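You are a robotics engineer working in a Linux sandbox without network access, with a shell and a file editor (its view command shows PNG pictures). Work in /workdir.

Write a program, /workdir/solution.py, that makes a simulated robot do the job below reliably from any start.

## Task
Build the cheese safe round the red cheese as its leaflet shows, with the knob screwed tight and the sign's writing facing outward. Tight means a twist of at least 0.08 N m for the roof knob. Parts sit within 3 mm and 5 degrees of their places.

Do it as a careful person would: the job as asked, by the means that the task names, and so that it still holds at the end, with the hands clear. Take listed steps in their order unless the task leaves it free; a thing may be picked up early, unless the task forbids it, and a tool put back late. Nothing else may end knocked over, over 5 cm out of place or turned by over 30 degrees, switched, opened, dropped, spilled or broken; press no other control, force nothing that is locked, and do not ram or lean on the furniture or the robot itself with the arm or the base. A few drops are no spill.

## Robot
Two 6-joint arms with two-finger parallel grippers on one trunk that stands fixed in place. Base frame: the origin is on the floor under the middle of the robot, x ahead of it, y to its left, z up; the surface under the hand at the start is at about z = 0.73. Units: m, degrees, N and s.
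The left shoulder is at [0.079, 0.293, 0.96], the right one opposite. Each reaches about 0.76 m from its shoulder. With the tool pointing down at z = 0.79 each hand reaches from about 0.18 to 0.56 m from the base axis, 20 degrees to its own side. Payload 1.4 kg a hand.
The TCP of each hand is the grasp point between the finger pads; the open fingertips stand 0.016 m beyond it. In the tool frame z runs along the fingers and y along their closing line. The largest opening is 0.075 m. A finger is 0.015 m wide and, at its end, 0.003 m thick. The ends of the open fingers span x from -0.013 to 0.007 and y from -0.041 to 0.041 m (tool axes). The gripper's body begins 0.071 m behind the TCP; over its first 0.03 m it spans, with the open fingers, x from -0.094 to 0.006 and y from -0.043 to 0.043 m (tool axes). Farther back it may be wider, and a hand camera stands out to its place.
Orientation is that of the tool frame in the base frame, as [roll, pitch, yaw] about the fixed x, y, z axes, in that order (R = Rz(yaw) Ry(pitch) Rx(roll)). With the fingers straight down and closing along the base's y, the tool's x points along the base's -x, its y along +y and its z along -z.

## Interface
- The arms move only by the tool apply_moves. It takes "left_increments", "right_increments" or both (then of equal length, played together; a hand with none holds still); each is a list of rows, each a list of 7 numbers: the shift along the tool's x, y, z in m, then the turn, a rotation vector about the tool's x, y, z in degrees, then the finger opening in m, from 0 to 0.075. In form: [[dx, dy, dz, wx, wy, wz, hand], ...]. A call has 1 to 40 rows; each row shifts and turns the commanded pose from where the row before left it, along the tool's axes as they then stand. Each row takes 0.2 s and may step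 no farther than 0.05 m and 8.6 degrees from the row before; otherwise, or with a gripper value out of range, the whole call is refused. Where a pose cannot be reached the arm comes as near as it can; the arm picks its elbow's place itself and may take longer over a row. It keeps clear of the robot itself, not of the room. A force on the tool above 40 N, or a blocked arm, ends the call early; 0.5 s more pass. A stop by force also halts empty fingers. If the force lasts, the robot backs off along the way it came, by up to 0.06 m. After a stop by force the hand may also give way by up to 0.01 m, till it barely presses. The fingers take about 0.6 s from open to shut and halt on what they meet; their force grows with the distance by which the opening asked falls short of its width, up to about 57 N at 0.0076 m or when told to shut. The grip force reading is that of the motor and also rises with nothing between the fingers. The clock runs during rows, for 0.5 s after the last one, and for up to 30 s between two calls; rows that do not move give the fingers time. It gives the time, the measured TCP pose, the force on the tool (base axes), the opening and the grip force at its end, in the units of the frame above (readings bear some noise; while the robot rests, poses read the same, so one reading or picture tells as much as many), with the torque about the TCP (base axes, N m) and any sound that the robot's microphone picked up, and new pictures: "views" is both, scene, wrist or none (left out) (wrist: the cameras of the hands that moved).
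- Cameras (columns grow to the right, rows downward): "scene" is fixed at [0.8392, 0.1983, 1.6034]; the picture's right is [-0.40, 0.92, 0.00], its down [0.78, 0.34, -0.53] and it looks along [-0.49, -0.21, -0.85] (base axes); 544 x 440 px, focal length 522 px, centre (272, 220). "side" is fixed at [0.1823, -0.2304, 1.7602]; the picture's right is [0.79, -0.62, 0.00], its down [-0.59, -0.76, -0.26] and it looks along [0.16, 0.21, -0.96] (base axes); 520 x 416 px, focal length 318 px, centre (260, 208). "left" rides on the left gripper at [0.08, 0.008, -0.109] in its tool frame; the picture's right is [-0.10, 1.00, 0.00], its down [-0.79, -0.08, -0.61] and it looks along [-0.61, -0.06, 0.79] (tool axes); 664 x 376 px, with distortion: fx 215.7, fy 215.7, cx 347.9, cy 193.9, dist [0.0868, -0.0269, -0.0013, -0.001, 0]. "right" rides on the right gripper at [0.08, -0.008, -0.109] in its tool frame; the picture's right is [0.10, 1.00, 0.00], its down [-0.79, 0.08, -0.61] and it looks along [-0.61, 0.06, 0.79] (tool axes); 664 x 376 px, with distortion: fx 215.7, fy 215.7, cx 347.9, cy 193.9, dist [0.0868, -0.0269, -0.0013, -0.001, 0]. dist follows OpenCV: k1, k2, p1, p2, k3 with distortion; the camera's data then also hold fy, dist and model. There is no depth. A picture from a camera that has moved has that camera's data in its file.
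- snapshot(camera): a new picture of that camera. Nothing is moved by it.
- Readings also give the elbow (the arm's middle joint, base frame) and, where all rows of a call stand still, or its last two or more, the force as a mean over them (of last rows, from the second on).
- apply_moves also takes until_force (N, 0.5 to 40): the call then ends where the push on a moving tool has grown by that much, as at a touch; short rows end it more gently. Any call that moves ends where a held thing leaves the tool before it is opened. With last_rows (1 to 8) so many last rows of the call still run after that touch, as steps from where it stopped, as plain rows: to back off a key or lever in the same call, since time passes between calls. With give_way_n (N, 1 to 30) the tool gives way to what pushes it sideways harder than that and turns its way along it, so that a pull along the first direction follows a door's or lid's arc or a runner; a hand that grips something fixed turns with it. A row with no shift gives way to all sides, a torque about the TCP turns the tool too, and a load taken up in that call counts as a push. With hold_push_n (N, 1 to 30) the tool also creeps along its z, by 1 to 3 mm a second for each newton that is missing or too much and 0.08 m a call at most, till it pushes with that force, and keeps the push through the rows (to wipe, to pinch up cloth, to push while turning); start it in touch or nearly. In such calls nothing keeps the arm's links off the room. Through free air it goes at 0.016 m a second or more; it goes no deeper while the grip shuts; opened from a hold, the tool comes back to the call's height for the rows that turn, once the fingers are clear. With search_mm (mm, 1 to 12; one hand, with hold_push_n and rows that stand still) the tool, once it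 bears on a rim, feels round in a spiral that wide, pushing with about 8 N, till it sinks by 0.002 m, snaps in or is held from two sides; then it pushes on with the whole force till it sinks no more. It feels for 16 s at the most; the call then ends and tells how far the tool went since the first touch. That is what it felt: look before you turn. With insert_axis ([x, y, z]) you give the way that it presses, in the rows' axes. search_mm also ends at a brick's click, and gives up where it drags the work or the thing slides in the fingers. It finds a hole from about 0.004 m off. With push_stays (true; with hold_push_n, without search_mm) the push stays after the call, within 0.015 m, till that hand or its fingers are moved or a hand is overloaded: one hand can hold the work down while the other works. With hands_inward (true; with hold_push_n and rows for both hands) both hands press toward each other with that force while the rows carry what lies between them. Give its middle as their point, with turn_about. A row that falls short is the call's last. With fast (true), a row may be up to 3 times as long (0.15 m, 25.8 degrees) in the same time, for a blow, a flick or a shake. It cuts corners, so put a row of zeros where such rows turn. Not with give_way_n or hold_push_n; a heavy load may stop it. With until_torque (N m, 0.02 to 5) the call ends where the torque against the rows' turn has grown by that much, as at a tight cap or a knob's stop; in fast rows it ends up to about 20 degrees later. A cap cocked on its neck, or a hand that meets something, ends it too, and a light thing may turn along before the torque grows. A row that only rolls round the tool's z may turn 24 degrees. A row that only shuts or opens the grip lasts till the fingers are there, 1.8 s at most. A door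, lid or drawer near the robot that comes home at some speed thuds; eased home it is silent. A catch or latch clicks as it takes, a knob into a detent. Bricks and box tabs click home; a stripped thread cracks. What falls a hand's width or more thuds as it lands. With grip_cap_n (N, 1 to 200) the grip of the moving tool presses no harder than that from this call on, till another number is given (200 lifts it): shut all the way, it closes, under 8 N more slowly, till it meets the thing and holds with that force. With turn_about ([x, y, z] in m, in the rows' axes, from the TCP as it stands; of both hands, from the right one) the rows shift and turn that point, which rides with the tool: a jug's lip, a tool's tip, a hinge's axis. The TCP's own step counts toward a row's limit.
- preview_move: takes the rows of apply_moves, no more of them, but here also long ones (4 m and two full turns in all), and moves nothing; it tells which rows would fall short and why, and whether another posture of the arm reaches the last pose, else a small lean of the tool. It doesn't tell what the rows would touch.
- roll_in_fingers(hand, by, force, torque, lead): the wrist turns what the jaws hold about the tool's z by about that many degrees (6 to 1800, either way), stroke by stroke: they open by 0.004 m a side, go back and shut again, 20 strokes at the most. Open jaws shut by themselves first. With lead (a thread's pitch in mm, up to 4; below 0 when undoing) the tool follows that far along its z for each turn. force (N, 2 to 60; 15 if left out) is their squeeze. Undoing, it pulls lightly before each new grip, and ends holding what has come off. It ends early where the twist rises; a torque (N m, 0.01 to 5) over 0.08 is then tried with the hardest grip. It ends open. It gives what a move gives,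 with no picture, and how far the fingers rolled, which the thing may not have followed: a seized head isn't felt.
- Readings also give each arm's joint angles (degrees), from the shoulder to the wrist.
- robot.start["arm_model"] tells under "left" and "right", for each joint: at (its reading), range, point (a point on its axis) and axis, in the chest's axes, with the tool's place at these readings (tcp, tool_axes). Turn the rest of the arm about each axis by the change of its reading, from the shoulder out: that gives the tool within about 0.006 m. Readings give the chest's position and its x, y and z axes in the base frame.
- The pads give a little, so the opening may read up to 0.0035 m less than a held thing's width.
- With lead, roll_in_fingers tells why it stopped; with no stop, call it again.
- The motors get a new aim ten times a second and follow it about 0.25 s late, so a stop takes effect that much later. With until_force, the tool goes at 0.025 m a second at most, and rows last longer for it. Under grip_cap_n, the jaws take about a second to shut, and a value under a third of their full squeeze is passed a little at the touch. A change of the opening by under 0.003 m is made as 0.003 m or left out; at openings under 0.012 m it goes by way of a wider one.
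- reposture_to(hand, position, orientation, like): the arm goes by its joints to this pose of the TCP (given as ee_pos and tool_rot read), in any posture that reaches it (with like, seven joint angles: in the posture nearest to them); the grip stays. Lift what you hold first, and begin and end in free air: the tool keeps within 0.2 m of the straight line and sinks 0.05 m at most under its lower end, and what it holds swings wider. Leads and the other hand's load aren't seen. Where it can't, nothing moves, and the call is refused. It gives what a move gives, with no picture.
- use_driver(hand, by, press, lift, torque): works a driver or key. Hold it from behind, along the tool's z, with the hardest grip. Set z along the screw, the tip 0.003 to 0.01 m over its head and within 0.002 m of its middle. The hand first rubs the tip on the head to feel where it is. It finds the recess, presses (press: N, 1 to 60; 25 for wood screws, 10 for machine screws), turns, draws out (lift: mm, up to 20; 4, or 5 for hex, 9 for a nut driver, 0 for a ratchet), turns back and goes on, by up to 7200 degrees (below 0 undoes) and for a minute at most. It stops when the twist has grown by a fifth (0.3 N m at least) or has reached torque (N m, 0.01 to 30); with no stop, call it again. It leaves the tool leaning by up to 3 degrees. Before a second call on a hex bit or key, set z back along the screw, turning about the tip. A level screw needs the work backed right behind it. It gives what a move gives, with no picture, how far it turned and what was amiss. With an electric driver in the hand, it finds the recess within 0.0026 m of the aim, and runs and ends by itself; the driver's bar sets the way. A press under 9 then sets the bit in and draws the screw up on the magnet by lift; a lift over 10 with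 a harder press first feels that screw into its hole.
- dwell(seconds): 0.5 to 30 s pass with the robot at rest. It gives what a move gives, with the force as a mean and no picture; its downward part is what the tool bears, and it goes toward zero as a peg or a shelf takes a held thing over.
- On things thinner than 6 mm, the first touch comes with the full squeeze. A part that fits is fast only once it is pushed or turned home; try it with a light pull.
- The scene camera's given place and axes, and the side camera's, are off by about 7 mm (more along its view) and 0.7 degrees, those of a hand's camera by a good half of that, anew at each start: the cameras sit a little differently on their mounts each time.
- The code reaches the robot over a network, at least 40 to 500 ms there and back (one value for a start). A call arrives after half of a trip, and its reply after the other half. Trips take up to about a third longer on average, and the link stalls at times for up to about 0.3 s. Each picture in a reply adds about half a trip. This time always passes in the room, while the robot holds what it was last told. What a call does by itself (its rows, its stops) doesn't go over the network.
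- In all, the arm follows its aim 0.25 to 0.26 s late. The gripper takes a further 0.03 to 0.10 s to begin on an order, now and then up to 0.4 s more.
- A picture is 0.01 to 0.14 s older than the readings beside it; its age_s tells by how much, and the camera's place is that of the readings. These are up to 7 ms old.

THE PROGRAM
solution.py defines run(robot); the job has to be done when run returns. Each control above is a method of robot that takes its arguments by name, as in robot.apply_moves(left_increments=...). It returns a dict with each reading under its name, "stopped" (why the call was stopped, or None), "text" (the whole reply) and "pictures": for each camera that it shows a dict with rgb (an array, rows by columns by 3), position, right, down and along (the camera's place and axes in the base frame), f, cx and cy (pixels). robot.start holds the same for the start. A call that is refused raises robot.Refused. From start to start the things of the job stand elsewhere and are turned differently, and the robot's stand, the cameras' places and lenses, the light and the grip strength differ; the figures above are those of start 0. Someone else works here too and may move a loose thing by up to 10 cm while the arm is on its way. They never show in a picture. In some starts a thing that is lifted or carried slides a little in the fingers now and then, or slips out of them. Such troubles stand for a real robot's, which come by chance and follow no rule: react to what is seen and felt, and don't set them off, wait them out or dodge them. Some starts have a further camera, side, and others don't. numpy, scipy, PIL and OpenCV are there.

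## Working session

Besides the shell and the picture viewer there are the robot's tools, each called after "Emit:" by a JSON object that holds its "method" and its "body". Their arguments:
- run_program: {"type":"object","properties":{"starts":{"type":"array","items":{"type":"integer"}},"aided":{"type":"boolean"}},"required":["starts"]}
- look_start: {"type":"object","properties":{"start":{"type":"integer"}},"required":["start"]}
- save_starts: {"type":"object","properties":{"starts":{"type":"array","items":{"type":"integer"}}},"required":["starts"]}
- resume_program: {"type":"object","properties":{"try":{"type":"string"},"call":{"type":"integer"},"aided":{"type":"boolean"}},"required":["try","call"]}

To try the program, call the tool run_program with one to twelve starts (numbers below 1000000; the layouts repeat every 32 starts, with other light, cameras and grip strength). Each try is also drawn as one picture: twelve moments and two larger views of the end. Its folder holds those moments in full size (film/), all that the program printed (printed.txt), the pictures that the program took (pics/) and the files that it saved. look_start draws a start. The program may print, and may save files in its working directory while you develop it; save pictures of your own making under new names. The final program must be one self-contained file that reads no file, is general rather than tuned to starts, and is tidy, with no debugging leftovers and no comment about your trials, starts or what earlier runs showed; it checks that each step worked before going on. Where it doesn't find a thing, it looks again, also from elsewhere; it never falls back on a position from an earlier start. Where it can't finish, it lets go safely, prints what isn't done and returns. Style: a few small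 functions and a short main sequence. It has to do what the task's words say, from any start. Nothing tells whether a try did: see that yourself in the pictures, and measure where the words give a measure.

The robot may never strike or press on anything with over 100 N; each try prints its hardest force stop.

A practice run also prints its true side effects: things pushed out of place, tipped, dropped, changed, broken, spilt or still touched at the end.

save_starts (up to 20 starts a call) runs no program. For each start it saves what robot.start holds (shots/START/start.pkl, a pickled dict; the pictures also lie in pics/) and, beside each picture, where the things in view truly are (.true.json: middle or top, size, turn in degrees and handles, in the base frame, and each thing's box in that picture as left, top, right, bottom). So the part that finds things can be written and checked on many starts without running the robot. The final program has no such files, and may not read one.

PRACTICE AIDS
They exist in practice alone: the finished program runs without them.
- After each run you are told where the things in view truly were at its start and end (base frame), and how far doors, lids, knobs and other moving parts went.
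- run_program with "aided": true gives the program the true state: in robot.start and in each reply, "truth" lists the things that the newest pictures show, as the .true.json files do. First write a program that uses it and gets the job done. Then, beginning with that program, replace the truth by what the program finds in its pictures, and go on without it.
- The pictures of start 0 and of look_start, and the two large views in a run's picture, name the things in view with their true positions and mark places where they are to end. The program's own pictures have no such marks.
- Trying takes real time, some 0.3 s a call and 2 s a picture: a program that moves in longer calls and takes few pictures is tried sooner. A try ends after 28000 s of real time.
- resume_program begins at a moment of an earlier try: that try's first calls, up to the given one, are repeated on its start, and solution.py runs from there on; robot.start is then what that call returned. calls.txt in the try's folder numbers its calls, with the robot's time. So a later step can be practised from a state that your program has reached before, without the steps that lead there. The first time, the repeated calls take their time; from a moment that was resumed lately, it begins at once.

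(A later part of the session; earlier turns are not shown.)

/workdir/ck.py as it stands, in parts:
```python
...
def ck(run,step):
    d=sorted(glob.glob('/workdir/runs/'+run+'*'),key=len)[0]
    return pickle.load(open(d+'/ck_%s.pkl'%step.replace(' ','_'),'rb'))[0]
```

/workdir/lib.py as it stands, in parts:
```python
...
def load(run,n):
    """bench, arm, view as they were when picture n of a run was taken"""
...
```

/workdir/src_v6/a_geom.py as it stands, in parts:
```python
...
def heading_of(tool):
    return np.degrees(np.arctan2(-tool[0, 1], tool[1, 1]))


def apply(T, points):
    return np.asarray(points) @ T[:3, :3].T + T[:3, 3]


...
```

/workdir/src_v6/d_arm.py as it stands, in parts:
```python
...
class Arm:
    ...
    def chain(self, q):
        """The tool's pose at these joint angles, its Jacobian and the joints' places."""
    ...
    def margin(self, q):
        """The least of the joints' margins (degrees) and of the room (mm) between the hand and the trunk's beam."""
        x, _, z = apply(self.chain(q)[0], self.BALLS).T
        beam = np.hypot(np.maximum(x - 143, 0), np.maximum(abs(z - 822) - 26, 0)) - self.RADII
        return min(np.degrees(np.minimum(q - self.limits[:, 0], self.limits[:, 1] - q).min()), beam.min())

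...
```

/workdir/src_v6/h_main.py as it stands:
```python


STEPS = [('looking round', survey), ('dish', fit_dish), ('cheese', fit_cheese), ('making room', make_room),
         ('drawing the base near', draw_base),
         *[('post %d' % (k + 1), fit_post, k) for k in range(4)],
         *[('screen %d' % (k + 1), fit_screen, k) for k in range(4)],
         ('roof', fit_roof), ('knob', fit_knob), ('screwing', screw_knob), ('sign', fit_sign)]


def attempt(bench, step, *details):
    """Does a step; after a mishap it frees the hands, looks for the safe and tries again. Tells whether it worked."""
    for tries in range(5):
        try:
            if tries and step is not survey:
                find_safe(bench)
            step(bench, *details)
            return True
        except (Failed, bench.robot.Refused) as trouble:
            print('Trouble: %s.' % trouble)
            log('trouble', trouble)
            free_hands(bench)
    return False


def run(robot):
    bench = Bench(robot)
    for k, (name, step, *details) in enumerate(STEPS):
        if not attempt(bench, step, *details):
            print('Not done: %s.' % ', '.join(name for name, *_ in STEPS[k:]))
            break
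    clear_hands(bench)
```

```bash
cd /workdir; cat src/g_steps.py src/h_main.py src/dev.py
```

```text
# ---------------------------------------------------------------- the steps

STIFF = .25


def survey(bench):
    """Finds the board with both cameras, then the loose parts."""
    for arm in bench.arms:
        for x, y, z in ((-140, 170, 230), (-170, 120, 280), (-90, 200, 260), (-180, 220, 200)):
            arm.move(aim((x, 30 + y * arm.sign, z), -15 * arm.sign, 15))
            if bench.find_board(arm):
                break
        else:
            raise Failed('the board is not found')
    for part in (bench.cheese, bench.dish, bench.knob):
        locate(bench, part)


def fit_dish(bench):
    grips = [at(yaw=yaw) @ aim((0, 36 * side, 11), 0, lean) @ at(z=-16) for lean in range(5, 41, 10) for side in (-1, 1) for yaw in ROUND]
    install(bench, bench.dish, bench.arms[::-1], grips, 4, [at(z=BASE_TOP, yaw=yaw) for yaw in ROUND], 5)


def fit_cheese(bench):
    grips = [aim((0, 0, 32), heading, lean) @ at(z=-6) for lean in range(-10, 41, 10) for heading in ROUND]
    install(bench, bench.cheese, bench.arms[::-1], grips, 55, [at(z=BASE_TOP + 4, yaw=yaw) for yaw in ROUND])


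def drag(bench):
    """The shift of the base that lets the left arm reach all round it, and leaves room for the hand at its front."""
    arm, way = bench.left, unit(np.array([-.64, .77, 0]))
    probe = arm.within_reach(aim((-60, 100, 100), -20, 30))
    origin = arm.chain(arm.joints_for(probe))[0][:3, 3] - probe[:3, 3] - arm.pivots[0]
    far, most = origin + apply(bench.base.pose, [PITCH, -PITCH, 0]), 90 if origin[0] > 450 else 45
    most -= bench.base.pose[:3, 3] @ way
    return next((s for s in np.arange(0, most, 5) if norm((far + s * way)[:2]) < 550 or far[0] + s * way[0] < 450), max(most, 0)) * way


def knob_grips():
    return [aim((0, 0, 21.5), heading, lean) @ at(z=-9) for lean in range(-30, 41, 10) for heading in ROUND]


def park_knob(bench):
    """Stands the knob upright where both arms reach it."""
    knob = bench.knob
    seats = [at(x, y, BOARD_TOP, yaw) for x in (-130, -170) for y in (-120, -160) for yaw in ROUND]
    install(bench, knob, bench.nearest(knob), knob_grips(), 31, seats, host=bench.board)


def make_room(bench):
    x, y = apply(inv(at(*drag(bench)) @ bench.base.pose), bench.knob.pose[:3, 3])[:2]
    if tilt(bench.knob.pose) > 20 or max(-x - 20, abs(y)) < 125:
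        park_knob(bench)


def draw_base(bench):
    """Draws the base toward the left arm by a fingertip in a socket."""
    arm, base, shift = bench.left, bench.base, drag(bench)
    log('drag', shift)
    if norm(shift) < 15:
        return
    stand_by(bench, bench.right)
    arm.opening, way = 0, unit(shift)
    hooks = [aim((-PITCH, PITCH, BASE_TOP - 6), heading, lean) @ at(z=-16) for lean in range(5, 40, 5) for heading in (-45, -20)]
    hook = base.pose @ best_grip(bench, [arm], base, hooks, [at(*shift) @ base.pose], 0, 25)[1]
    bench.travel(arm, raised(hook, 22))
    close_in(bench, arm, raised(hook, 18))
    arm.slide(hook, pace=4)
    pulls = [arm.pressing(T, 8 * way + 1.5 * DOWN, apply(T, [0, 0, 14])) for T in [hook] + line(hook, at(*shift) @ hook, 5)]
    arm.play(line(arm.command, pulls[0], 4) + pulls[1:])
    shift = apply(arm.tool(), [0, 0, 14]) - apply(hook, [0, 0, 14]) - 3 * way
    log('moved', shift)
    arm.play(line(arm.command, arm.pressing(at(*shift[:2]) @ hook), 8))
    arm.slide(raised(arm.aimed(), 30))
    for part in bench.safe:
        part.pose = at(*shift[:2]) @ part.pose
    bench.travel(arm, arm.within_reach(base.pose @ aim((0, 30, 150), -30, 15)))
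    find_safe(bench)


def fit_post(bench, k):
    a, b = CORNERS[k]
    grips = [aim((0, 0, z), heading, lean) for z in (74, 82) for lean in range(10, 76, 5) for heading in (0, 90, 180, 270)]
    install(bench, bench.posts[k], bench.arms, grips, 23, [at(PITCH * a, PITCH * b, BASE_TOP, np.degrees(np.arctan2(b, a)) + 135)], TENON)


def fit_screen(bench, k):
    seats = [at(yaw=(0, -90, 90, 180)[k]) @ at(PITCH, 0, BASE_TOP, yaw) for yaw in (0, 180)]
    grips = [aim((0, -s * shift, 88), 90 * s, lean) for shift in (0, 18, -18) for lean in range(10, 71, 5) for s in (-1, 1)]
    install(bench, bench.screens[k], bench.arms, grips, 6, seats, POST_LENGTH)


def fit_roof(bench):
    grips = [aim((0, 0, 20.5), heading, lean) @ at(z=-11) for lean in range(5, 51, 5) for heading in (20, 40, 0)]
    install(bench, bench.roof, bench.arms[::-1], grips, 3.5, [at(z=POST_TOP)], 6.5)


def fit_knob(bench):
    seats = [at(z=POST_TOP + 18, yaw=yaw) for yaw in ROUND]
    try:
        install(bench, bench.knob, bench.nearest(bench.knob), knob_grips(), 31, seats, 7, margin=6)
    except Awkward:
        park_knob(bench)
        install(bench, bench.knob, bench.nearest(bench.knob), knob_grips(), 31, seats, 7)


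def sweep(bench, hub):
    """The arm, the lean and the widest run of headings, clockwise, at which a hand reaches this place."""
    best = None, 0, []
    for lean in range(15, 46, 5):
        for arm in bench.arms:
            run = [h for h in range(126, -127, -7) if arm.ease(aim(hub, h, lean)) > 8]
            run = max(np.split(run, np.flatnonzero(np.diff(run) < -7) + 1), key=len)
            if len(run) > len(best[2]) + 1:
                best = arm, lean, run
    return best


def swing(arm, hub, heading, lean):
    """Swings the open hand round the knob to this heading."""
    now = heading_of(arm.tool())
    arm.play([arm.pressing(aim(hub, h, lean)) for h in np.linspace(now, heading, int(abs(heading - now) / 7.5) + 2)[1:]])


def stroke(bench, arm, hub, run, lean, look):
    """Grips the knob and turns it through this run of headings. Tells whether a rising twist ended the turn."""
    start = aim(hub, run[0], lean)
    swing(arm, hub, run[0], lean)
    arm.steady()
    if look:
        bench.look(arm)
    if norm(gap(arm.tool(), start)[:3]) > 2:
        arm.correct(start)
    arm.fingers(0, grip_cap_n=25)
    if abs(arm.width - 31) > 3:
        raise Failed('the fingers missed the knob')
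    for headings in np.array_split(run, len(run) // 6 or 1):
        arm.play([arm.pressing(aim(hub, h, lean), 2 * DOWN, hub) for h in headings])
        stiff = arm.reply[arm.side + '_moment'][2] > STIFF
        log('twist', arm.reply[arm.side + '_moment'][2], arm.width)
        if stiff:
            break
    arm.play(line(arm.command, arm.pressing(aim(hub, headings[-1], lean)), 8))
    arm.fingers(52)
    return stiff


def knob_height(bench, arm):
    """How far the knob's foot is above the roof's underside, by the cameras of both hands."""
    arm.steady()
    for view in (bench.look(arm), bench.look(bench.other(arm))):
        bench.refit(view, bench.safe, flat(1, 1))
        bench.refit(view, [bench.knob], spread([.1, .1, 1.5], .1))
    log('stroke knob', (inv(bench.roof.pose) @ bench.knob.pose)[:3, 3], off(bench.knob), show(gap(at(), bench.base.pose)))
    return (inv(bench.roof.pose) @ bench.knob.pose)[2, 3]


def screw_knob(bench):
    """Turns the knob, stroke by stroke, till it is down on the roof and the twist has risen twice running."""
    height, stops = knob_height(bench, bench.left), 0
    hub = apply(bench.roof.pose, [0, 0, 23 + height])
    arm, lean, run = sweep(bench, hub)
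    log('grip sweep', arm.side, lean, run[0], run[-1])
    bench.knob.landmark, arm.opening = False, 52
    stand_by(bench, bench.other(arm))
    over = aim(hub, run[len(run) // 2], lean)
    bench.travel(arm, arm.within_reach(raised(over, 35)))
    close_in(bench, arm, over)
    for k in range(OPT.get('strokes', 30)):
        stops = stops + 1 if stroke(bench, arm, apply(bench.roof.pose, [0, 0, 23 + height]), run, lean, k % 4 == 0) else 0
        if stops or k % 4 == 3:
            height = knob_height(bench, arm)
        if stops > 1 and height < 14:
            break
    swing(arm, hub, run[len(run) // 2], lean)
    let_go(arm)
    if stops < 2 or height >= 14:
        raise Failed('the knob does not come tight')


def fit_sign(bench):
    """Holds the sign by its edges, so that its writing keeps facing the robot; if need be it first moves to a free rack."""
    sign, seats = bench.sign, [at(-89, 0, 18)]
    edges = [aim((0, 0, 37), 0, lean) @ at(z=-8) for lean in range(45, 66, 5)]
    try:
        install(bench, sign, bench.arms, edges, 51, seats, 16, margin=6)
    except Awkward:
        faces = [aim((0, 0, 38), heading, lean) for lean in range(5, 71, 5) for heading in (-90, 90)]
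        install(bench, sign, bench.arms, faces, 4, [at(-32, 252, 13)], 17, bench.board)
        sign.sunk = 17
        install(bench, sign, bench.arms, edges, 51, seats, 16)


def clear_hands(bench):
    for arm in bench.arms:
        with suppress(Failed):
            arm.opening = 75
            bench.travel(arm, arm.within_reach(aim((-140, 30 + 230 * arm.sign, 240), -15 * arm.sign, 15)))


STEPS = [('looking round', survey), ('dish', fit_dish), ('making room', make_room),
         ('drawing the base near', draw_base), ('cheese', fit_cheese),
         *[('post %d' % (k + 1), fit_post, k) for k in range(4)],
         *[('screen %d' % (k + 1), fit_screen, k) for k in range(4)],
         ('roof', fit_roof), ('knob', fit_knob), ('screwing', screw_knob), ('sign', fit_sign)]


def attempt(bench, step, *details):
    """Does a step; after a mishap it frees the hands, looks for the safe and tries again. Tells whether it worked."""
    for tries in range(5):
        try:
            if tries and step is not survey:
                find_safe(bench)
            step(bench, *details)
            return True
        except (Failed, bench.robot.Refused) as trouble:
            print('Trouble: %s.' % trouble)
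            log('trouble', trouble)
            free_hands(bench)
    return False


def run(robot):
    bench = Bench(robot)
    for k, (name, step, *details) in enumerate(STEPS):
        if not attempt(bench, step, *details):
            print('Not done: %s.' % ', '.join(name for name, *_ in STEPS[k:]))
            break
    clear_hands(bench)

# ======== development harness ========
import time as _time, pickle as _pickle, os as _os
np.set_printoptions(precision=2, suppress=True, linewidth=200)
_LOG = open('dev.log', 'w'); _N = [0]; _T0 = _time.time(); _CALL = [0]; TRUTH = {}
def log(*a):
    print('[%d]' % _CALL[0], *a, file=_LOG); _LOG.flush()
def show(x): return np.r_[x[:3], np.degrees(x[3:])]
_fit_init = Fit.__init__
def _weights(view, shapes, others):
    E = Edges(view, shapes, others, 3)
    return E.pixels.astype(np.float32), nearest_edges(*E.scan(4), np.zeros(len(E.points)), 1)[1].astype(np.float32)
def _fit(self, views, tracked, others, frame, doubt, *a, **k):
    _fit_init(self, views, tracked, others, frame, doubt, *a, **k)
    import sys
    view = views[0]
    who = sys._getframe(1).f_code.co_name
    fr = sys._getframe(1)
    if who == '<listcomp>': fr = sys._getframe(2); who = fr.f_code.co_name
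    p = fr.f_locals.get('part') or (fr.f_locals.get('parts') or [None])[0]; who += ':' + p.name if p is not None else ''
    if who.startswith('follow'): _FOL.append('%.2f/%d' % (self.match, self.count))
    if who.startswith(('follow', 'search')) or len(fr.f_locals.get('shifts', ())) > 1: return
    log('   fit', getattr(view, 'n', -1), who, 'm %.2f n %d s %.1f' % (self.match, self.count, self.surprise), show(self.twist))
    if hasattr(view, 'n') and DRAW:
        try:
            view.marks.append((who, *_weights(view, [(s, self.move @ T) for s, T in tracked], others)))
            _pickle.dump(view.marks, open('m%03d.pkl' % view.n, 'wb'))
        except Exception as e: pass
Fit.__init__ = _fit
_FOL = []
DRAW = True; _TR = []
_picture = Bench.picture
def _pic(self, arm):
    view = _picture(self, arm); _N[0] += 1; view.n = _N[0]; view.marks = []
    if DRAW:
        cv2.imwrite('p%03d.png' % view.n, view.rgb[..., ::-1].astype(np.uint8))
        _pickle.dump(dict(lens=dict(f=view.f, dist=view.lens, cx=view.centre[0] + .4, cy=view.centre[1] + .4), side=arm.side, camera=view.camera, parts=[(p.name, p.pose, p.landmark, p.grip) for p in self.parts], hands=[(a.width, a.tool()) for a in self.arms], errors=arm.errors, doubt=arm.doubt, q=arm.q), open('s%03d.pkl' % view.n, 'wb'))
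    log('picture', view.n, arm.side); _TR.append((view.n, [(t['name'], np.array(t['centre']) * 1000 - TRUTH.get('o', 0), t.get('yaw'), t.get('tilt')) for t in TRUTH.get('now', []) if 'centre' in t]))
    return view
Bench.picture = _pic
class _Robot:
    def __init__(s, r): s._r = r; s.start = r.start; s.Refused = r.Refused; s.note(r.start)
    def note(s, r):
        if 'truth' in r:
            TRUTH['now'] = r['truth']
            for t in r['truth']:
                if t['name'] in ('roof knob', 'cheese dish', 'waxed cheese truckle'): TRUTH[t['name']] = t
            for t in r['truth']:
                if 'board' in t['name'] and 'o' not in TRUTH: TRUTH['o'] = np.array(t['centre']) * [1000, 1000, 0] + [45, -12, 730]
    def __getattr__(s, name):
        f = getattr(s._r, name)
        def g(**k):
            r = f(**k); _CALL[0] += 1; s.note(r)
            if name != 'snapshot' and 'text' in r:
                extra = [l for l in r['text'].split('\n') if not l.startswith(('time_s', 'left_', 'right_', 'chest', 'left joints allow', 'right joints allow', 'pictures', 'truth'))]
                if extra or r.get('stopped'): log('   !!', name, r.get('stopped'), [e for e in extra if e != r.get('stopped')])
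            return r
        return g
def truth(name):
    return [(np.round(np.array(t['centre']) * 1000 - TRUTH.get('o', 0)).tolist(), t['yaw'], t['tilt']) for t in TRUTH.get('now', []) + [TRUTH[k] for k in ('roof knob', 'cheese dish', 'waxed cheese truckle') if k in TRUTH] if {'cheese': 'truckle', 'roof': 'safe roof'}.get(name, name) in t['name']]
_play = Arm.play
def _p(self, commands, **o):
    try: _play(self, commands, **o)
    except Stopped: log('   !! stopped at', self.tool()[:3, 3], 'F', self.force); raise
    log(self.side, len(commands), 'rows', o or '', 'tool', self.tool()[:3, 3], 'lag', (self.reading - self.command)[:3, 3], 'F', self.force, 'w %.1f' % self.width, 't', self.reply['time_s'])
    _REC.append((self.side, self.q, self.settle(self.chain, self.command, self.q), self.force, self.reply[self.side + '_moment'], _CALL[0], self.errors, self.width, self.reply[self.side + '_grip_force']))
_REC = []
Arm.play = _p
_follow = Bench.follow
def _fol(self, views, arm):
    part = arm.held; before = part.pose; _FOL.clear(); m = _follow(self, views, arm)
    log('   follow', views[0].n, part.name, 'm %.2f' % m, show(gap(before, part.pose)), off(part), *_FOL)
    for view in views: mark(self, view, part)
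    return m
Bench.follow = _fol
def mark(self, view, part):
    if not DRAW: return
    try:
        view.marks.append((part.name, *_weights(view, [(part.solids, part.pose)], self.all_but(part)))); _pickle.dump(view.marks, open('m%03d.pkl' % view.n, 'wb'))
    except Exception: pass
def off(part):
    c = np.vstack([s.corners for s in part.solids]); c = apply(part.pose, (c.min(0) + c.max(0)) / 2)
    t = truth(part.name)
    if not t: return ''
    t = min(t, key=lambda t: norm(t[0] - c))
    return 'true-believed %s yaw %s tilt %s' % ((t[0] - c).round(1), t[1], t[2])
def _run(robot):
    import sys, types
    m = types.ModuleType('<run_path>'); m.__dict__.update(globals()); sys.modules['<run_path>'] = m
    first, last = OPT.get('first'), OPT.get('last')
    if OPT.get('resume'):
        bench, o, _CALL[0] = _pickle.load(open(OPT['resume'], 'rb')); TRUTH['o'] = o; TRUTH['fixed'] = True
        bench.robot = robot
        for a in bench.arms: a.robot = robot; a.in_step = getattr(a, 'in_step', True)
        for p, f in zip(bench.parts, Bench(_Start(OPT['resume'])).parts): p.__dict__.update({k: v for k, v in f.__dict__.items() if k not in ('pose', 'landmark', 'grip', 'width', 'source') or k not in p.__dict__})
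    else: bench = Bench(robot)
    for name, step, *details in OPT.get('steps') or STEPS:
        if first and name != first: continue
        first = None
        log('=====', name, 'call', _CALL[0], 'real %.0f' % (_time.time() - _T0))
        bench.robot = bench.left.robot = bench.right.robot = None
        _pickle.dump((bench, TRUTH.get('o'), _CALL[0]), open('ck_%s.pkl' % name.replace(' ', '_'), 'wb'))
        bench.robot = bench.left.robot = bench.right.robot = robot
        if name == last: break
        if not attempt(bench, step, *details): log('Failed', name); break
    if not last: log('===== clear'); clear_hands(bench)
def run(robot):
    try: _run(_Robot(robot))
    except Exception:
        import traceback; log(traceback.format_exc()); print(traceback.format_exc()[-600:])
    _pickle.dump(_REC, open('rec.pkl', 'wb')); _pickle.dump(_TR, open('truth.pkl', 'wb'))
    log('===== end real %.0f s cpu %.0f' % (_time.time() - _T0, _time.process_time()))

class _Start:
    def __init__(s, _): s.start = _pickle.load(open('/workdir/shots/0/start.pkl', 'rb'))
```

```bash
cd /workdir; cp -r src src_v7; cat t29.py; cat sm.sh hl.sh res.sh dr.sh ck.py lib.py; cat dry_patch.py; ls runs | tail -12
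```

```text
from lib import *
import sys
for run,n in eval(sys.argv[1]):
    b,arm,view=load(run,n)
    marks, others = b.shapes(lambda p: p.landmark), b.shapes(lambda p: not p.landmark) + b.hands()
    D=arm.expect(arm.camera)[1]; print(run,n,'prior sd',show(np.sqrt(np.diag(D))))
    for name,doubt in (('now',2*(D+np.diag(spread(.7,.2)**2))),('x8',8*(D+np.diag(spread(.7,.2)**2))),('+4',2*(D+np.diag(spread(3,.7)**2))),('x20',20*(D+np.diag(spread(.7,.2)**2)))):
        fit=Fit([view],marks,others,view.camera,doubt); print('  ',name,'%.2f'%fit.match,fit.count,show(fit.twist))
#!/bin/bash
# sm.sh run : one line per step
d=$(ls -d /workdir/runs/$1 /workdir/runs/$1* 2>/dev/null | head -1)
python3 - $d <<'P'
import sys,re
out='';hops=0
def r(s): return re.sub(r' +',' ',re.sub(r'(\.\d)\d+',r'\1',s)).replace('true-believed','tb').replace('[ ','[')
for l in open(sys.argv[1]+'/dev.log'):
    m=re.match(r'\[(\d+)\] (.*)',l)
    if not m: continue
    c,t=m[1],m[2].strip()
    if t.startswith('hop '): hops+=1; continue
    if hops and t.startswith(('pressed','settled','trouble','=====')): out+=' h%d'%hops; hops=0
    if t.startswith('rim '): out+=' R'+t[4:]; continue
    if t.startswith('tried '): out+=' '+'%.0f'%float(t.split()[1]); continue
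    if t.startswith('twist '): out+=' %.0f'%(100*float(t.split()[1])); continue
    if t.startswith('====='): out+='\n%s@%s'%(t[6:].split(' call')[0],c)
    elif t.startswith('pressed'): out+=' p%s'%r(t).split('[')[1].split()[2]
    elif t.startswith('settled'):
        v=r(t); g=v.split('[')[1].split(']')[0].split(); out+=' s%s(%s)'%(v.split()[2],' '.join(g[:3]))+(' tb'+v.split('tb ')[1].split(' yaw')[0]+'t'+v.split()[-1] if 'tb ' in v else '')
    elif t.startswith('trouble'): out+=' !!@%s %s;'%(c,t[8:60])
    elif t.startswith('stroke stop'): out+=' STOP'+r(t)[11:45]
    elif t.startswith('stroke knob'): out+=' k'+r(t).split('[')[1].split(']')[0].split()[2]
    elif t.startswith('stroke'): out+=' '+r(t).split('[')[2].split(']')[0].split()[-1].replace('0.','.')
    elif t.startswith('travel') and 'spare 0.0' not in t: out+=' T'+t.split()[3]
    elif t.startswith('follow') and abs(float(r(t).split('[')[1].split()[2]))>2.5: out+=' F%s:%s'%(t.split()[1],r(t).split('[')[1].split()[2])
print(out[1:])
P
#!/bin/bash
# hl.sh run [extra pattern] : highlights
d=$(ls -d /workdir/runs/$1 /workdir/runs/$1* 2>/dev/null | head -1)
grep -h "=====\|hop\|pressed\|settled\|!!\|moved\|base \[\|seated\|\] grip \|Failed\|Error\|search \|trouble${2:+\\|$2}" $d/dev.log | sed 's/ sd \[[^]]*\]//; s/  */ /g; s/\(\.[0-9]\)[0-9]*/\1/g; s/true-believed/tb/; s/np.float64//; s/array//' | cut -c1-${W:-130}
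#!/bin/bash
# res.sh run step [last step] : build for resuming; prints the call
d=$(ls -d /workdir/runs/$1 /workdir/runs/$1* 2>/dev/null | head -1); f=$d/ck_${2// /_}.pkl
echo -e "\nOPT = dict(resume='$f', first='$2', last='$3')" > /workdir/o.py
/workdir/build.sh o.py; grep "===== $2 call" $d/dev.log; basename $d
#!/bin/bash
export OMP_NUM_THREADS=1
python3 /workdir/dry.py "$@" 2>&1 | cut -c1-200 | sed 's/[0-9]\{8,\}//; s/grip \(.\)[a-z]* \(.\)[a-z]* \[[^m]*merit /\1\2/; s/grip sweep//' | tr '\n' ' ' | sed 's/start/\nstart/g; s/  */ /g'; echo
from lib import *
import lib,sys,types
G=lib.__dict__
G['log']=lambda *a:print('  ',*a); G['off']=lambda p:''; G['truth']=lambda n:''; G['OPT']={}
m=types.ModuleType('<run_path>'); m.__dict__.update(G); sys.modules['<run_path>']=m
def ck(run,step):
    d=sorted(glob.glob('/workdir/runs/'+run+'*'),key=len)[0]
    return pickle.load(open(d+'/ck_%s.pkl'%step.replace(' ','_'),'rb'))[0]
import glob,pickle
exec(''.join(open(f).read() for f in sorted(glob.glob('/workdir/src/[a-h]_*.py'))))
np.set_printoptions(precision=2, suppress=True, linewidth=200)
def show(x): return np.r_[x[:3], np.degrees(x[3:])]
class FakeRobot:
    def __init__(s,st): s.start=st
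def load(run,n):
    """bench, arm, view as they were when picture n of a run was taken"""
    import re
    run=sorted(glob.glob("/workdir/runs/"+run+"*"),key=len)[0]
    k=int(re.search(r'start(\d+)',run).group(1))
    st=pickle.load(open('/workdir/shots/%d/start.pkl'%(k%32),'rb')); s=pickle.load(open(run+'/s%03d.pkl'%n,'rb'))
    b=Bench(FakeRobot(st)); arm=b.left if s['side']=='left' else b.right
    for p,(name,T,l,g) in zip(b.parts,s['parts']): p.pose,p.landmark,p.grip=T,l,g
    arm.errors,arm.doubt,arm.q=s['errors'],s['doubt'],s['q']
    for a,(w,T) in zip(b.arms,s['hands']):
        a.width=w
        if a is not arm: a.shape=lambda w=w,T=T:(hand_shape(round(w,1)),T)
    pic=dict(s.get('lens') or st['pictures'][arm.side]); pic['rgb']=cv2.imread(run+'/p%03d.png'%n)[...,::-1]
    return b,arm,View(pic,s['camera'])
_pr=Arm.pressing
Arm.pressing=lambda s,goal,force=(0,0,0),point=(0,0,0): _pr(s,goal,np.array(force)*[0,0,.2],point)
def search(bench,view,part,hints):
    if hints and getattr(part,'was',None) is not None: part.pose=hints[0]; return True
    c,t=bench.robot.truth[{'knob':'roof knob','dish':'cheese dish','cheese':'waxed cheese truckle'}[part.name]]
    turn=at()
    if t['tilt']: turn=at(yaw=180 if part.name=='knob' else -90 if c[0]>-200 else -135)@tipped(t['tilt'])
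    part.pose=getattr(part,'was',None)
    if part.pose is None: part.pose = at(*c)@turn@at(*-part.middle)
    return True
Bench.search=search
_lg=G['let_go']
def lg(arm):
    p=arm.held
    if p: p.pose=raised(p.pose,4.5 if p.name in('knob',) else 0); p.was=p.pose
    _lg(arm)
G['let_go']=lg
G['off']=lambda p:''; G['OPT']=dict(strokes=1)
Bench.watch=lambda b,a:(look(b,a),look(b,a))
_sk=G['sink']
def sk(arm,mouth,above,below):
    _sk(arm,mouth,above,below if above<20 else 10); d=max(below-16,0) if above<20 else 0
    arm.play([holding(arm,raised(mouth,-d))]); return d
G['sink']=sk
_bg=G['best_grip']
def bg(bench,arms,part,grips,seats,opening,rise,margin=2):
    r=_bg(bench,arms,part,grips,seats,opening,rise,margin)
    if r is None and V[0]:
        for arm in arms:
          for g in grips:
            T=part.pose@g; o=[(round(arm.ease(T)),round(arm.ease(raised(T,r_))),round(bench.room(arm,T,opening,[part]))) for T,r_ in [(T,40),(seats[0]@g,rise)]]
            if min(o[0][:2])>0 or o[0][2]>2 and o[0][0]>0: print('DBG',arm.side,round(heading_of(T)),round(180-tilt(T)),o)
    return r
G['best_grip']=bg
import os
if os.environ.get('FAST'):
    _in=G['install']
    def inst(bench,part,arms,grips,width,seats,depth=0,host=None,margin=2):
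        if part.name in os.environ['FAST'].split(','): part.pose=bench.base.pose@seats[0]; part.landmark=True; bench.safe.append(part)
        else: _in(bench,part,arms,grips,width,seats,depth,host,margin)
    G['install']=inst
if os.environ.get('WHY'):
    _tr=Bench.travel
    def tr(b,arm,goal):
        end=arm.joints_for(goal,0); ends=[b.rooms(arm,q) for q in (arm.settle(arm.chain,arm.command,arm.q),end+arm.bend(end))]
        ways=list(b.ways(arm,arm.aimed(),goal)); sp=[]
        for w in ways:
            sp.append(b.spare(arm,arm.route(w,32),ends,-14))
            if sp[-1]>=0: break
        if max(sp)<-4:
            print('WHY',arm.side,arm.aimed()[:3,3].round(),round(heading_of(arm.aimed())),round(180-tilt(arm.aimed())),goal[:3,3].round(),round(heading_of(goal)),round(180-tilt(goal)),[e[1].round() for e in ends],np.round(sp))
            for w in (ways[int(np.argmax(sp))] if max(sp)>-14 else ways[5],):
                q=arm.q; o=[]
                for c in arm.route(w,32):
                    q=arm.settle(arm.chain,c,q); o.append('%s%s'%(arm.true_chain(q)[0][:3,3].round(),b.rooms(arm,q)[1].round()))
                print('WHY',*o)
        _tr(b,arm,goal)
    Bench.travel=tr
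027_start42
027_start54
027_start58
027_start60
028_start35
028_start39
028_start41
028_start42
028_start44
028_start48
028_start51
028_start63
```

```bash
cd /workdir; ./sm.sh 028_start63 | cut -c1-220 | head -120
```

```text
looking round@0
dish@9 -2 s0.9(0.1 -0.2 -0.1) tb[-0. 0.3 0.2]t0
making room@36
drawing the base near@36
cheese@49 !!@54 the cheese is not where it was; -0 s0.8(-1.9 -0.7 -0.6) tb[-0.9 -0.6 0.7]t0 !!@86 the cheese is not seated; -1 s0.8(-0.7 -0.4 -0.7) tb[-0.3 -0.2 0.7]t0
post 1@119 R-1.2 -2 s0.8(-0.2 -0.0 -0.0) tb[0.1 0.4 0.8]t0
post 2@150 R0.4 -0 s0.6(-0.3 -0.2 -0.2) tb[-0.5 0.8 1. ]t0
post 3@181 F56:-2.6 R3.9 0 s0.7(0.7 -0.3 -0.1) tb[-1.1 0.2 0.9]t0
post 4@214 R0.6 0 s0.6(0.7 1.0 0.0) tb[-0.9 0.2 0.7]t0
screen 1@248 R0.2 -1 s0.9(0.5 0.2 0.0) tb[0.6 0.2 -0.1]t0
screen 2@282 R-0.6 -1 s0.9(-0. -0.3 -0.0) tb[-0.2 0.2 0. ]t0
screen 3@317 R0.9 -1 s0.8(-0. 0.2 0.0) tb[0.7 -0.5 -0. ]t0
screen 4@350 R0.5 -1 s0.9(0.5 -0.0 -0.0) tb[0.4 0.4 0.1]t0
roof@384 -0 s0.7(1.0 -0.5 0.7) tb[-0.4 -0.6 -0.3]t0
knob@410 !!@415 the left arm fell short; !!@426 the left arm fell short; !!@437 the left arm fell short; !!@448 the left arm fell short; !!@459 the left arm fell short;
clear@465
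end real 1057 s cpu 210@467
```

```bash
cd /workdir; grep -n "search\|grip knob\|!!" runs/028_start63/dev.log | cut -c1-260 | head -40; sed -n '/===== knob/,/trouble/p' runs/028_start63/dev.log | cut -c1-260 | head -50
```

```text
14:[5] search cheese merit 0.80 False
17:[6] search cheese merit 1.14 (array([-172.36, -285.19,    5.15]), np.float64(4.729421674546733), 'true-believed [-1.3  9.5  4.9] yaw 154.0 tilt 0')
20:[7] search dish merit 1.17 (array([-143.07, -163.47,   10.06]), np.float64(1.3992295098482472), 'true-believed [ 0.3  0.4 -0.1] yaw -102.0 tilt 0')
23:[8] search knob merit 0.80 False
26:[9] search knob merit 0.92 (array([-225.52,  -51.82,    0.01]), np.float64(1.2626689943100293), 'true-believed [ 2.2 -7.3 -1. ] yaw -75.0 tilt 69')
30:[10] search dish merit 1.20 (array([-143.09, -163.36,   10.23]), np.float64(1.2078891114214545), 'true-believed [ 0.3  0.2 -0.3] yaw -102.0 tilt 0')
113:[50] search cheese merit 0.80 False
116:[51] search cheese merit 1.11 (array([-174.73, -287.94,    4.66]), np.float64(0.669271489069367), 'true-believed [ 0.7 14.2  5.3] yaw 154.0 tilt 0')
137:[62] search cheese merit 1.18 (array([-147.41, -213.81,    7.54]), np.float64(1.4781258865190015), 'true-believed [-1.3 -2.7  2.5] yaw 152.0 tilt 0')
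201:[94] search cheese merit 0.96 (array([-65.59,  68.44,  38.26]), np.float64(2.9702596610620287), 'true-believed [-1.   1.6 -0.2] yaw 151.0 tilt 0')
890:[411] search knob merit 0.80 False
893:[412] search knob merit 0.80 (array([-209.32,  -56.9 ,    8.65]), np.float64(67.86822565680744), 'true-believed [ 0.2  1.1 -0.3] yaw -75.0 tilt 68')
894:[412] grip knob left [-6.  0. 28.] lean 40 head -179 -91 merit 28
899:[415]    !! apply_moves None ["left hand out of reach, approached as far as the arm can: row 39 (row 39: the arm would meet the robot's body; short by 0.008 m and 0.0 degrees)"]
900:[415]    !! stopped at [-232.18  -60.56   75.97] F [-0.5 -0.3  0.4]
913:[423] search knob merit 1.09 (array([-209.83,  -56.35,    8.46]), np.float64(67.93948942413306), 'true-believed [ 0.7  0.7 -0.1] yaw -75.0 tilt 68')
914:[423] grip knob left [-6.  0. 28.] lean 40 head -179 -91 merit 26
919:[426]    !! apply_moves None ["left hand out of reach, approached as far as the arm can: row 2 (row 2: the arm would meet the robot's body; short by 0.009 m and 0.0 degrees)"]
920:[426]    !! stopped at [-232.67  -59.57   79.45] F [1.1 0.4 0.9]
933:[434] search knob merit 1.20 (array([-209.73,  -56.71,    8.52]), np.float64(68.35096857626593), 'true-believed [ 0.7  0.8 -0.1] yaw -75.0 tilt 68')
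934:[434] grip knob left [-6.  0. 28.] lean 40 head -179 -91 merit 23
939:[437]    !! apply_moves None ["left hand out of reach, approached as far as the arm can: row 2 (row 2: the arm would meet the robot's body; short by 0.015 m and 0.0 degrees)"]
940:[437]    !! stopped at [-233.76  -58.99   82.61] F [ 1.8 -6.5  0. ]
953:[445] search knob merit 1.20 (array([-209.77,  -56.75,    8.53]), np.float64(68.12020803288878), 'true-believed [ 0.7  0.9 -0.1] yaw -75.0 tilt 68')
954:[445] grip knob left [-6.  0. 28.] lean 40 head -180 -91 merit 24
959:[448]    !! apply_moves None ["left hand out of reach, approached as far as the arm can: row 2 (row 2: the arm would meet the robot's body; short by 0.013 m and 0.0 degrees)"]
960:[448]    !! stopped at [-233.3   -58.72   82.22] F [0.4 0.5 0.1]
973:[456] search knob merit 1.13 (array([-209.76,  -56.83,    8.6 ]), np.float64(68.6028105924979), 'true-believed [ 0.7  0.8 -0.1] yaw -75.0 tilt 68')
974:[456] grip knob left [-6.  0. 28.] lean 40 head 180 -91 merit 23
979:[459]    !! apply_moves None ["left hand out of reach, approached as far as the arm can: row 2 (row 2: the arm would meet the robot's body; short by 0.016 m and 0.0 degrees)"]
980:[459]    !! stopped at [-235.09  -59.44   82.15] F [0.3 1.3 3.1]
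[410] ===== knob call 410 real 928
[411] picture 102 right
[411]    fit 102 look m 0.83 n 356 s 0.5 [ 0.26  0.28  0.02  0.07 -0.06 -0.03]
[411] search knob merit 0.80 False
[412] picture 103 left
[412]    fit 103 look m 0.75 n 848 s 0.9 [-0.51 -0.41 -0.07 -0.16 -0.01  0.13]
[412] search knob merit 0.80 (array([-209.32,  -56.9 ,    8.65]), np.float64(67.86822565680744), 'true-believed [ 0.2  1.1 -0.3] yaw -75.0 tilt 68')
[412] grip knob left [-6.  0. 28.] lean 40 head -179 -91 merit 28
[412] travel right spare 0.0 14 False
[413] right 14 rows  tool [-100.56 -272.13  157.67] lag [ 2.82  1.05 -2.23] F [ 4.6 -1.   1.1] w 25.6 t 949.5
[414] right 3 rows  tool [-101.86 -271.83  156.9 ] lag [ 1.52  1.35 -3.03] F [1.8 0.  0. ] w 0.0 t 951.2
[414] travel left spare 0.0 39 False
[415]    !! apply_moves None ["left hand out of reach, approached as far as the arm can: row 39 (row 39: the arm would meet the robot's body; short by 0.008 m and 0.0 degrees)"]
[415]    !! stopped at [-232.18  -60.56   75.97] F [-0.5 -0.3  0.4]
[415] trouble the left arm fell short
```

```bash
cd /workdir; cat body2.py | head -50; cat plan.py; cat > t30.py <<'E'
from ck import *
b=ck('028_start63','knob')
R=pickle.load(open(glob.glob('runs/028_start63')[0]+'/rec.pkl','rb'))
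arm=b.left
for r in R[-14:]:
    if r[0]=='left':
        T,J,p=arm.chain(r[1]); print(r[5],np.degrees(r[1]).round(),T[:3,3].round(),'balls',apply(T,arm.BALLS).round().tolist(),'margin %.0f'%arm.margin(r[1]),'piv',p[2:].round().tolist())
E
OMP_NUM_THREADS=1 python3 t30.py; grep -n "^41[3-9]\|^42[0-6]" runs/028_start63/calls.txt | cut -c1-250
```

```text
from body import *
def dist(p,n,X):
    z0,z1,xb=p[:3]; out=[]
    for k in range(n):
        w=R@p[3+4*k:6+4*k]; zz=w[:,2]+D[:,2]; xx=w[:,0]+X
        dz=np.maximum(z0-zz,zz-z1); dx=xx-xb
        out.append(np.where((dz>0)&(dx>0),np.hypot(dz,dx),np.maximum(dz,dx))-p[6+4*k])
    return np.min(out,0)
def res(p,n):
    return np.r_[dist(p,n,D[:,4]),np.concatenate([np.minimum(dist(p,n,D[:,4]+s),0) for s in (10,30,60)]),.05*(p[2]-160)]
rng=np.random.default_rng(0)
for n in (2,3,4,5):
    best=None
    for rep in range(40):
        init=[[80,8,-115,28],[-44,0,-186,45],[-44,0,-80,50],[0,0,-20,30],[-44,0,-240,50]][:n]
        p=np.r_[80,115,160,np.ravel(init)]+rng.normal(0,12,3+4*n)
        o=least_squares(res,p,args=(n,),loss='soft_l1',f_scale=2,max_nfev=60)
        if best is None or o.cost<best.cost: best=o
    e=dist(best.x,n,D[:,4]); print(n,best.x.round(),np.percentile(e,[0,3,10,50,90,97,100]))
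for r,k in zip(D,e):
    if abs(k)>8: print(r.round(),k.round())
# plan-only test: plan.py layouts errsamples
import os,sys,json,time
from lib import *
import lib
G=lib.__dict__; OUT=[]
def log(*a):
    if a[0]=='grip': OUT.append((a[1][:2]+':'+(a[2][0]+'^'*(a[3][2]==82)+a[4][5:]+'m'+a[6][6:] if len(a)>2 else 'X')) if 'sweep' not in a[0] else '')
    if a[0]=='grip sweep': OUT.append('sw:%s%d'%(a[1][0],a[3]-a[4]))
G['log']=log
ERR=pickle.load(open('errs.pkl','rb'))
def set_errors(b,o,i):
    row=ERR[i%len(ERR)]
    for a in b.arms:
        if i<len(ERR): T,e=row[a.side]; e=e.copy()
        else:
            T,e=row[b.other(a).side]; M=np.diag([1,-1,1,1]); T=M@T@M; e=e.copy(); e[10:12]*=-1
        e[:6]=0; e[12:18]=0; a.errors=e; a.board=at(*o)@T
def truth_of(k):
    tr={}
    for f in glob.glob('shots/%d/pics/*.true.json'%k):
        for t in json.load(open(f))['things']: tr[t['name']]=t
    return tr,np.array(tr['green work board']['centre'])*[1000,1000,0]+[45,-12,730]
def install(bench,part,arms,grips,width,seats,depth=0,host=None,margin=2):
    host=host or bench.base
    plan=G['best_grip'](bench,arms,part,grips,[host.pose@s for s in seats],min(width+20,75),depth+23,margin)
    if plan is None: raise Awkward('x')
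    part.pose=plan[2]
    if host is bench.base: bench.safe.append(part)
def draw(b):
    s=drag(b); OUT.append('D%d'%norm(s))
    if norm(s)>=15:
        for p in b.safe: p.pose=at(*s)@p.pose
def screw(b):
    arm,lean,run=sweep(b,apply(b.roof.pose,[0,0,38])); log('grip sweep',arm.side,lean,run[0],run[-1]); b.knob.pose=raised(b.knob.pose,-6)
if __name__=='__main__':
  G['install']=install
  for k in eval(sys.argv[1]):
    for i in eval(sys.argv[2]):
        b=Bench(FakeRobot(pickle.load(open('shots/%d/start.pkl'%k,'rb')))); tr,o=truth_of(k); set_errors(b,o,i); OUT.clear(); t0=time.time()
        for p,n in((b.knob,'roof knob'),(b.dish,'cheese dish'),(b.cheese,'waxed cheese truckle')):
            t=tr[n]; c=np.array(t['centre'])*1000-o
            turn=at(yaw=180 if p.name=='knob' else -90 if c[0]>-200 else -135)@tipped(t['tilt']) if t['tilt'] else at()
            p.pose=at(*c)@turn@at(*-p.middle)
        for name,step,*d in STEPS[1:]:
            try: {'screwing':screw,'drawing the base near':draw}.get(name,step)(b,*d)
            except Failed as e: OUT.append('FAILED '+name)
        print(k,i,*OUT,'%.0fs'%(time.time()-t0),flush=True)
451 [  75.   44.   82.   45.  119. -103.] [ 296. -136.  863.] balls [[312.0, -127.0, 1013.0], [170.0, -135.0, 998.0], [244.0, -138.0, 888.0]] margin 15 piv [[111.0, 103.0, 1150.0], [170.0, -123.0, 1057.0], [183.0, -173.0, 991.0], [192.0, -136.0, 954.0]]
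460 [  76.   47.   85.   37.  119. -104.] [ 294. -136.  822.] balls [[310.0, -126.0, 972.0], [168.0, -133.0, 957.0], [242.0, -136.0, 847.0]] margin 14 piv [[113.0, 92.0, 1138.0], [168.0, -121.0, 1016.0], [181.0, -172.0, 950.0], [190.0, -135.0, 913.0]]
461 [  75.   44.   83.   44.  119. -104.] [ 295. -133.  860.] balls [[311.0, -125.0, 1010.0], [169.0, -132.0, 995.0], [243.0, -134.0, 885.0]] margin 14 piv [[111.0, 105.0, 1151.0], [170.0, -120.0, 1054.0], [183.0, -170.0, 988.0], [191.0, -133.0, 951.0]]
462 [  75.   43.   82.   45.  119. -104.] [ 295. -133.  864.] balls [[311.0, -125.0, 1014.0], [169.0, -133.0, 998.0], [243.0, -135.0, 889.0]] margin 14 piv [[111.0, 105.0, 1152.0], [169.0, -121.0, 1057.0], [182.0, -171.0, 991.0], [191.0, -134.0, 954.0]]
466 [20. 13. 92. 59. 93.  7.] [397. 183. 972.] balls [[279.0, 208.0, 1062.0], [383.0, 183.0, 1156.0], [413.0, 179.0, 1027.0]] margin 29 piv [[133.0, 274.0, 1217.0], [371.0, 189.0, 1215.0], [426.0, 169.0, 1155.0], [401.0, 180.0, 1110.0]]
413:413 949.5 s apply_moves
414:414 951.2 s apply_moves
415:415 961.8 s apply_moves
416:416 963.5 s apply_moves
417:417 965.8 s apply_moves
418:418 968.6 s apply_moves
419:419 970.6 s apply_moves
420:420 972.9 s apply_moves
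421:421 975.7 s apply_moves
422:422 976.2 s snapshot
423:423 982.5 s snapshot
424:424 988.9 s apply_moves
425:425 990.7 s apply_moves
426:426 992.1 s apply_moves
```

```bash
cd /workdir; cat > t31.py <<'E'
from ck import *
b=ck('028_start63','knob')
rows=[]
for d in sorted(glob.glob('runs/02[4-8]*')):
    try: R=pickle.load(open(d+'/rec.pkl','rb'))
    except Exception: continue
    for r in R:
        arm=b.left if r[0]=='left' else b.right
        T,J,p=arm.chain(r[1]); c=apply(T,arm.BALLS)[1]
        rows.append((d[5:],r[0][0],r[5],*T[:3,3].round(),*c.round(),*p[4].round(),heading_of(T)))
rows.sort(key=lambda r:np.hypot(r[9]-100,max(r[11]-850,0)))
seen=set()
for r in rows:
    if (r[0],r[1]) in seen: continue
    seen.add((r[0],r[1])); print(r[:3],np.array(r[3:]))
    if len(seen)>22: break
E
OMP_NUM_THREADS=1 python3 t31.py
```

```text
('028_start63', 'l', 427) [ 296.   -135.    818.    171.   -135.    953.    184.   -173.    946.   -176.45]
('026_start5', 'l', 598) [344.   135.   798.   211.   142.   926.   243.   124.   953.    -2.26]
('026_start16', 'l', 673) [336.   -24.   798.   218.    -3.   939.   247.   -32.   957.     1.82]
('028_start48', 'l', 814) [335.   -30.   801.   218.    -9.   942.   246.   -37.   960.     1.91]
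('028_start51', 'l', 476) [ 306.    125.    762.    246.     98.    934.    271.     67.    923.   -146.79]
('027_start33', 'l', 743) [354.    99.   776.   233.    97.   915.   266.    75.   937.     0.38]
('026_start24', 'l', 626) [ 340.   -127.    796.    229.   -125.    943.    256.   -158.    954.     -1.79]
('026_start24', 'r', 404) [ 224.   -105.    772.    236.    -78.    954.    263.    -43.    943.     59.83]
('027_start36', 'l', 618) [353.   96.  780.  232.  100.  919.  265.   79.  941.   -0.3]
('027_start54', 'l', 614) [341.   -48.   806.   223.   -34.   947.   251.   -64.   965.    -1.32]
('027_start60', 'r', 623) [ 337.  -114.   792.   223.  -124.   936.   257.  -103.   957.    -2.7]
('027_start58', 'l', 677) [359.   101.   780.   236.    93.   917.   269.    72.   938.     3.61]
('028_start41', 'l', 683) [351.    41.   786.   240.    48.   932.   272.    22.   950.     0.85]
('027_start60', 'l', 571) [253.   -21.   785.   248.   -36.   969.   267.   -76.   961.   -90.81]
('028_start39', 'l', 653) [355.    91.   786.   242.    92.   931.   276.    70.   951.     3.23]
('028_start35', 'l', 730) [358.    48.   783.   246.    44.   930.   279.    19.   947.     1.92]
('028_start44', 'l', 569) [355.    95.   782.   245.    91.   929.   279.    68.   948.     0.55]
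('026_start21', 'r', 442) [317.   -35.   760.   252.   -75.   928.   283.   -45.   942.    30.28]
('026_start16', 'r', 481) [313.   -27.   762.   276.    26.   935.   296.    60.   919.   125.68]
('027_start32', 'l', 710) [362.   15.  786.  251.   13.  934.  283.  -14.  949.    0.1]
('026_start21', 'l', 663) [358.    53.   798.   243.    59.   942.   276.    35.   961.    -0.12]
('028_start48', 'r', 574) [311.   -28.   762.   277.    29.   934.   298.    63.   917.   121.24]
('024_start16', 'r', 336) [310.   -27.   764.   278.    27.   937.   298.    62.   920.   121.27]
```

```bash
cd /workdir; cat > t31.py <<'E'
from ck import *
b=ck('028_start63','knob')
rows=[]
for d in sorted(glob.glob('runs/02[4-8]*')):
    try: R=pickle.load(open(d+'/rec.pkl','rb'))
    except Exception: continue
    for r in R:
        arm=b.left if r[0]=='left' else b.right
        T,J,p=arm.chain(r[1]); c=apply(T,arm.BALLS)
        x,_,z=c.T
        new=np.hypot(np.maximum(x - 143, 0), np.maximum(abs(z - 898) - 102, 0)) - arm.RADII
        old=np.hypot(np.maximum(x - 143, 0), np.maximum(abs(z - 822) - 26, 0)) - arm.RADII
        k=new.argmin()
        if new.min()<min(old.min(),16)-.5: rows.append((d[5:],r[0][0],r[5],k,new.min().round(),old.min().round(),*c[k].round(),heading_of(T)))
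rows.sort(key=lambda r:r[4])
seen=set()
for r in rows:
    if (r[0],r[1]) in seen: continue
    seen.add((r[0],r[1])); print(r[:3],np.array(r[3:]))
    if len(seen)>22: break
E
OMP_NUM_THREADS=1 python3 t31.py
```

```text
('028_start63', 'l', 439) [   1.    -23.     29.    168.   -132.    993.   -176.72]
('026_start24', 'r', 404) [   0.     -1.     18.    174.   -188.    888.     59.83]
('027_start60', 'r', 17) [   0.      9.     17.    184.   -308.    874.     -4.94]
('028_start48', 'l', 802) [  0.    14.    29.   189.   -27.   887.     1.69]
```

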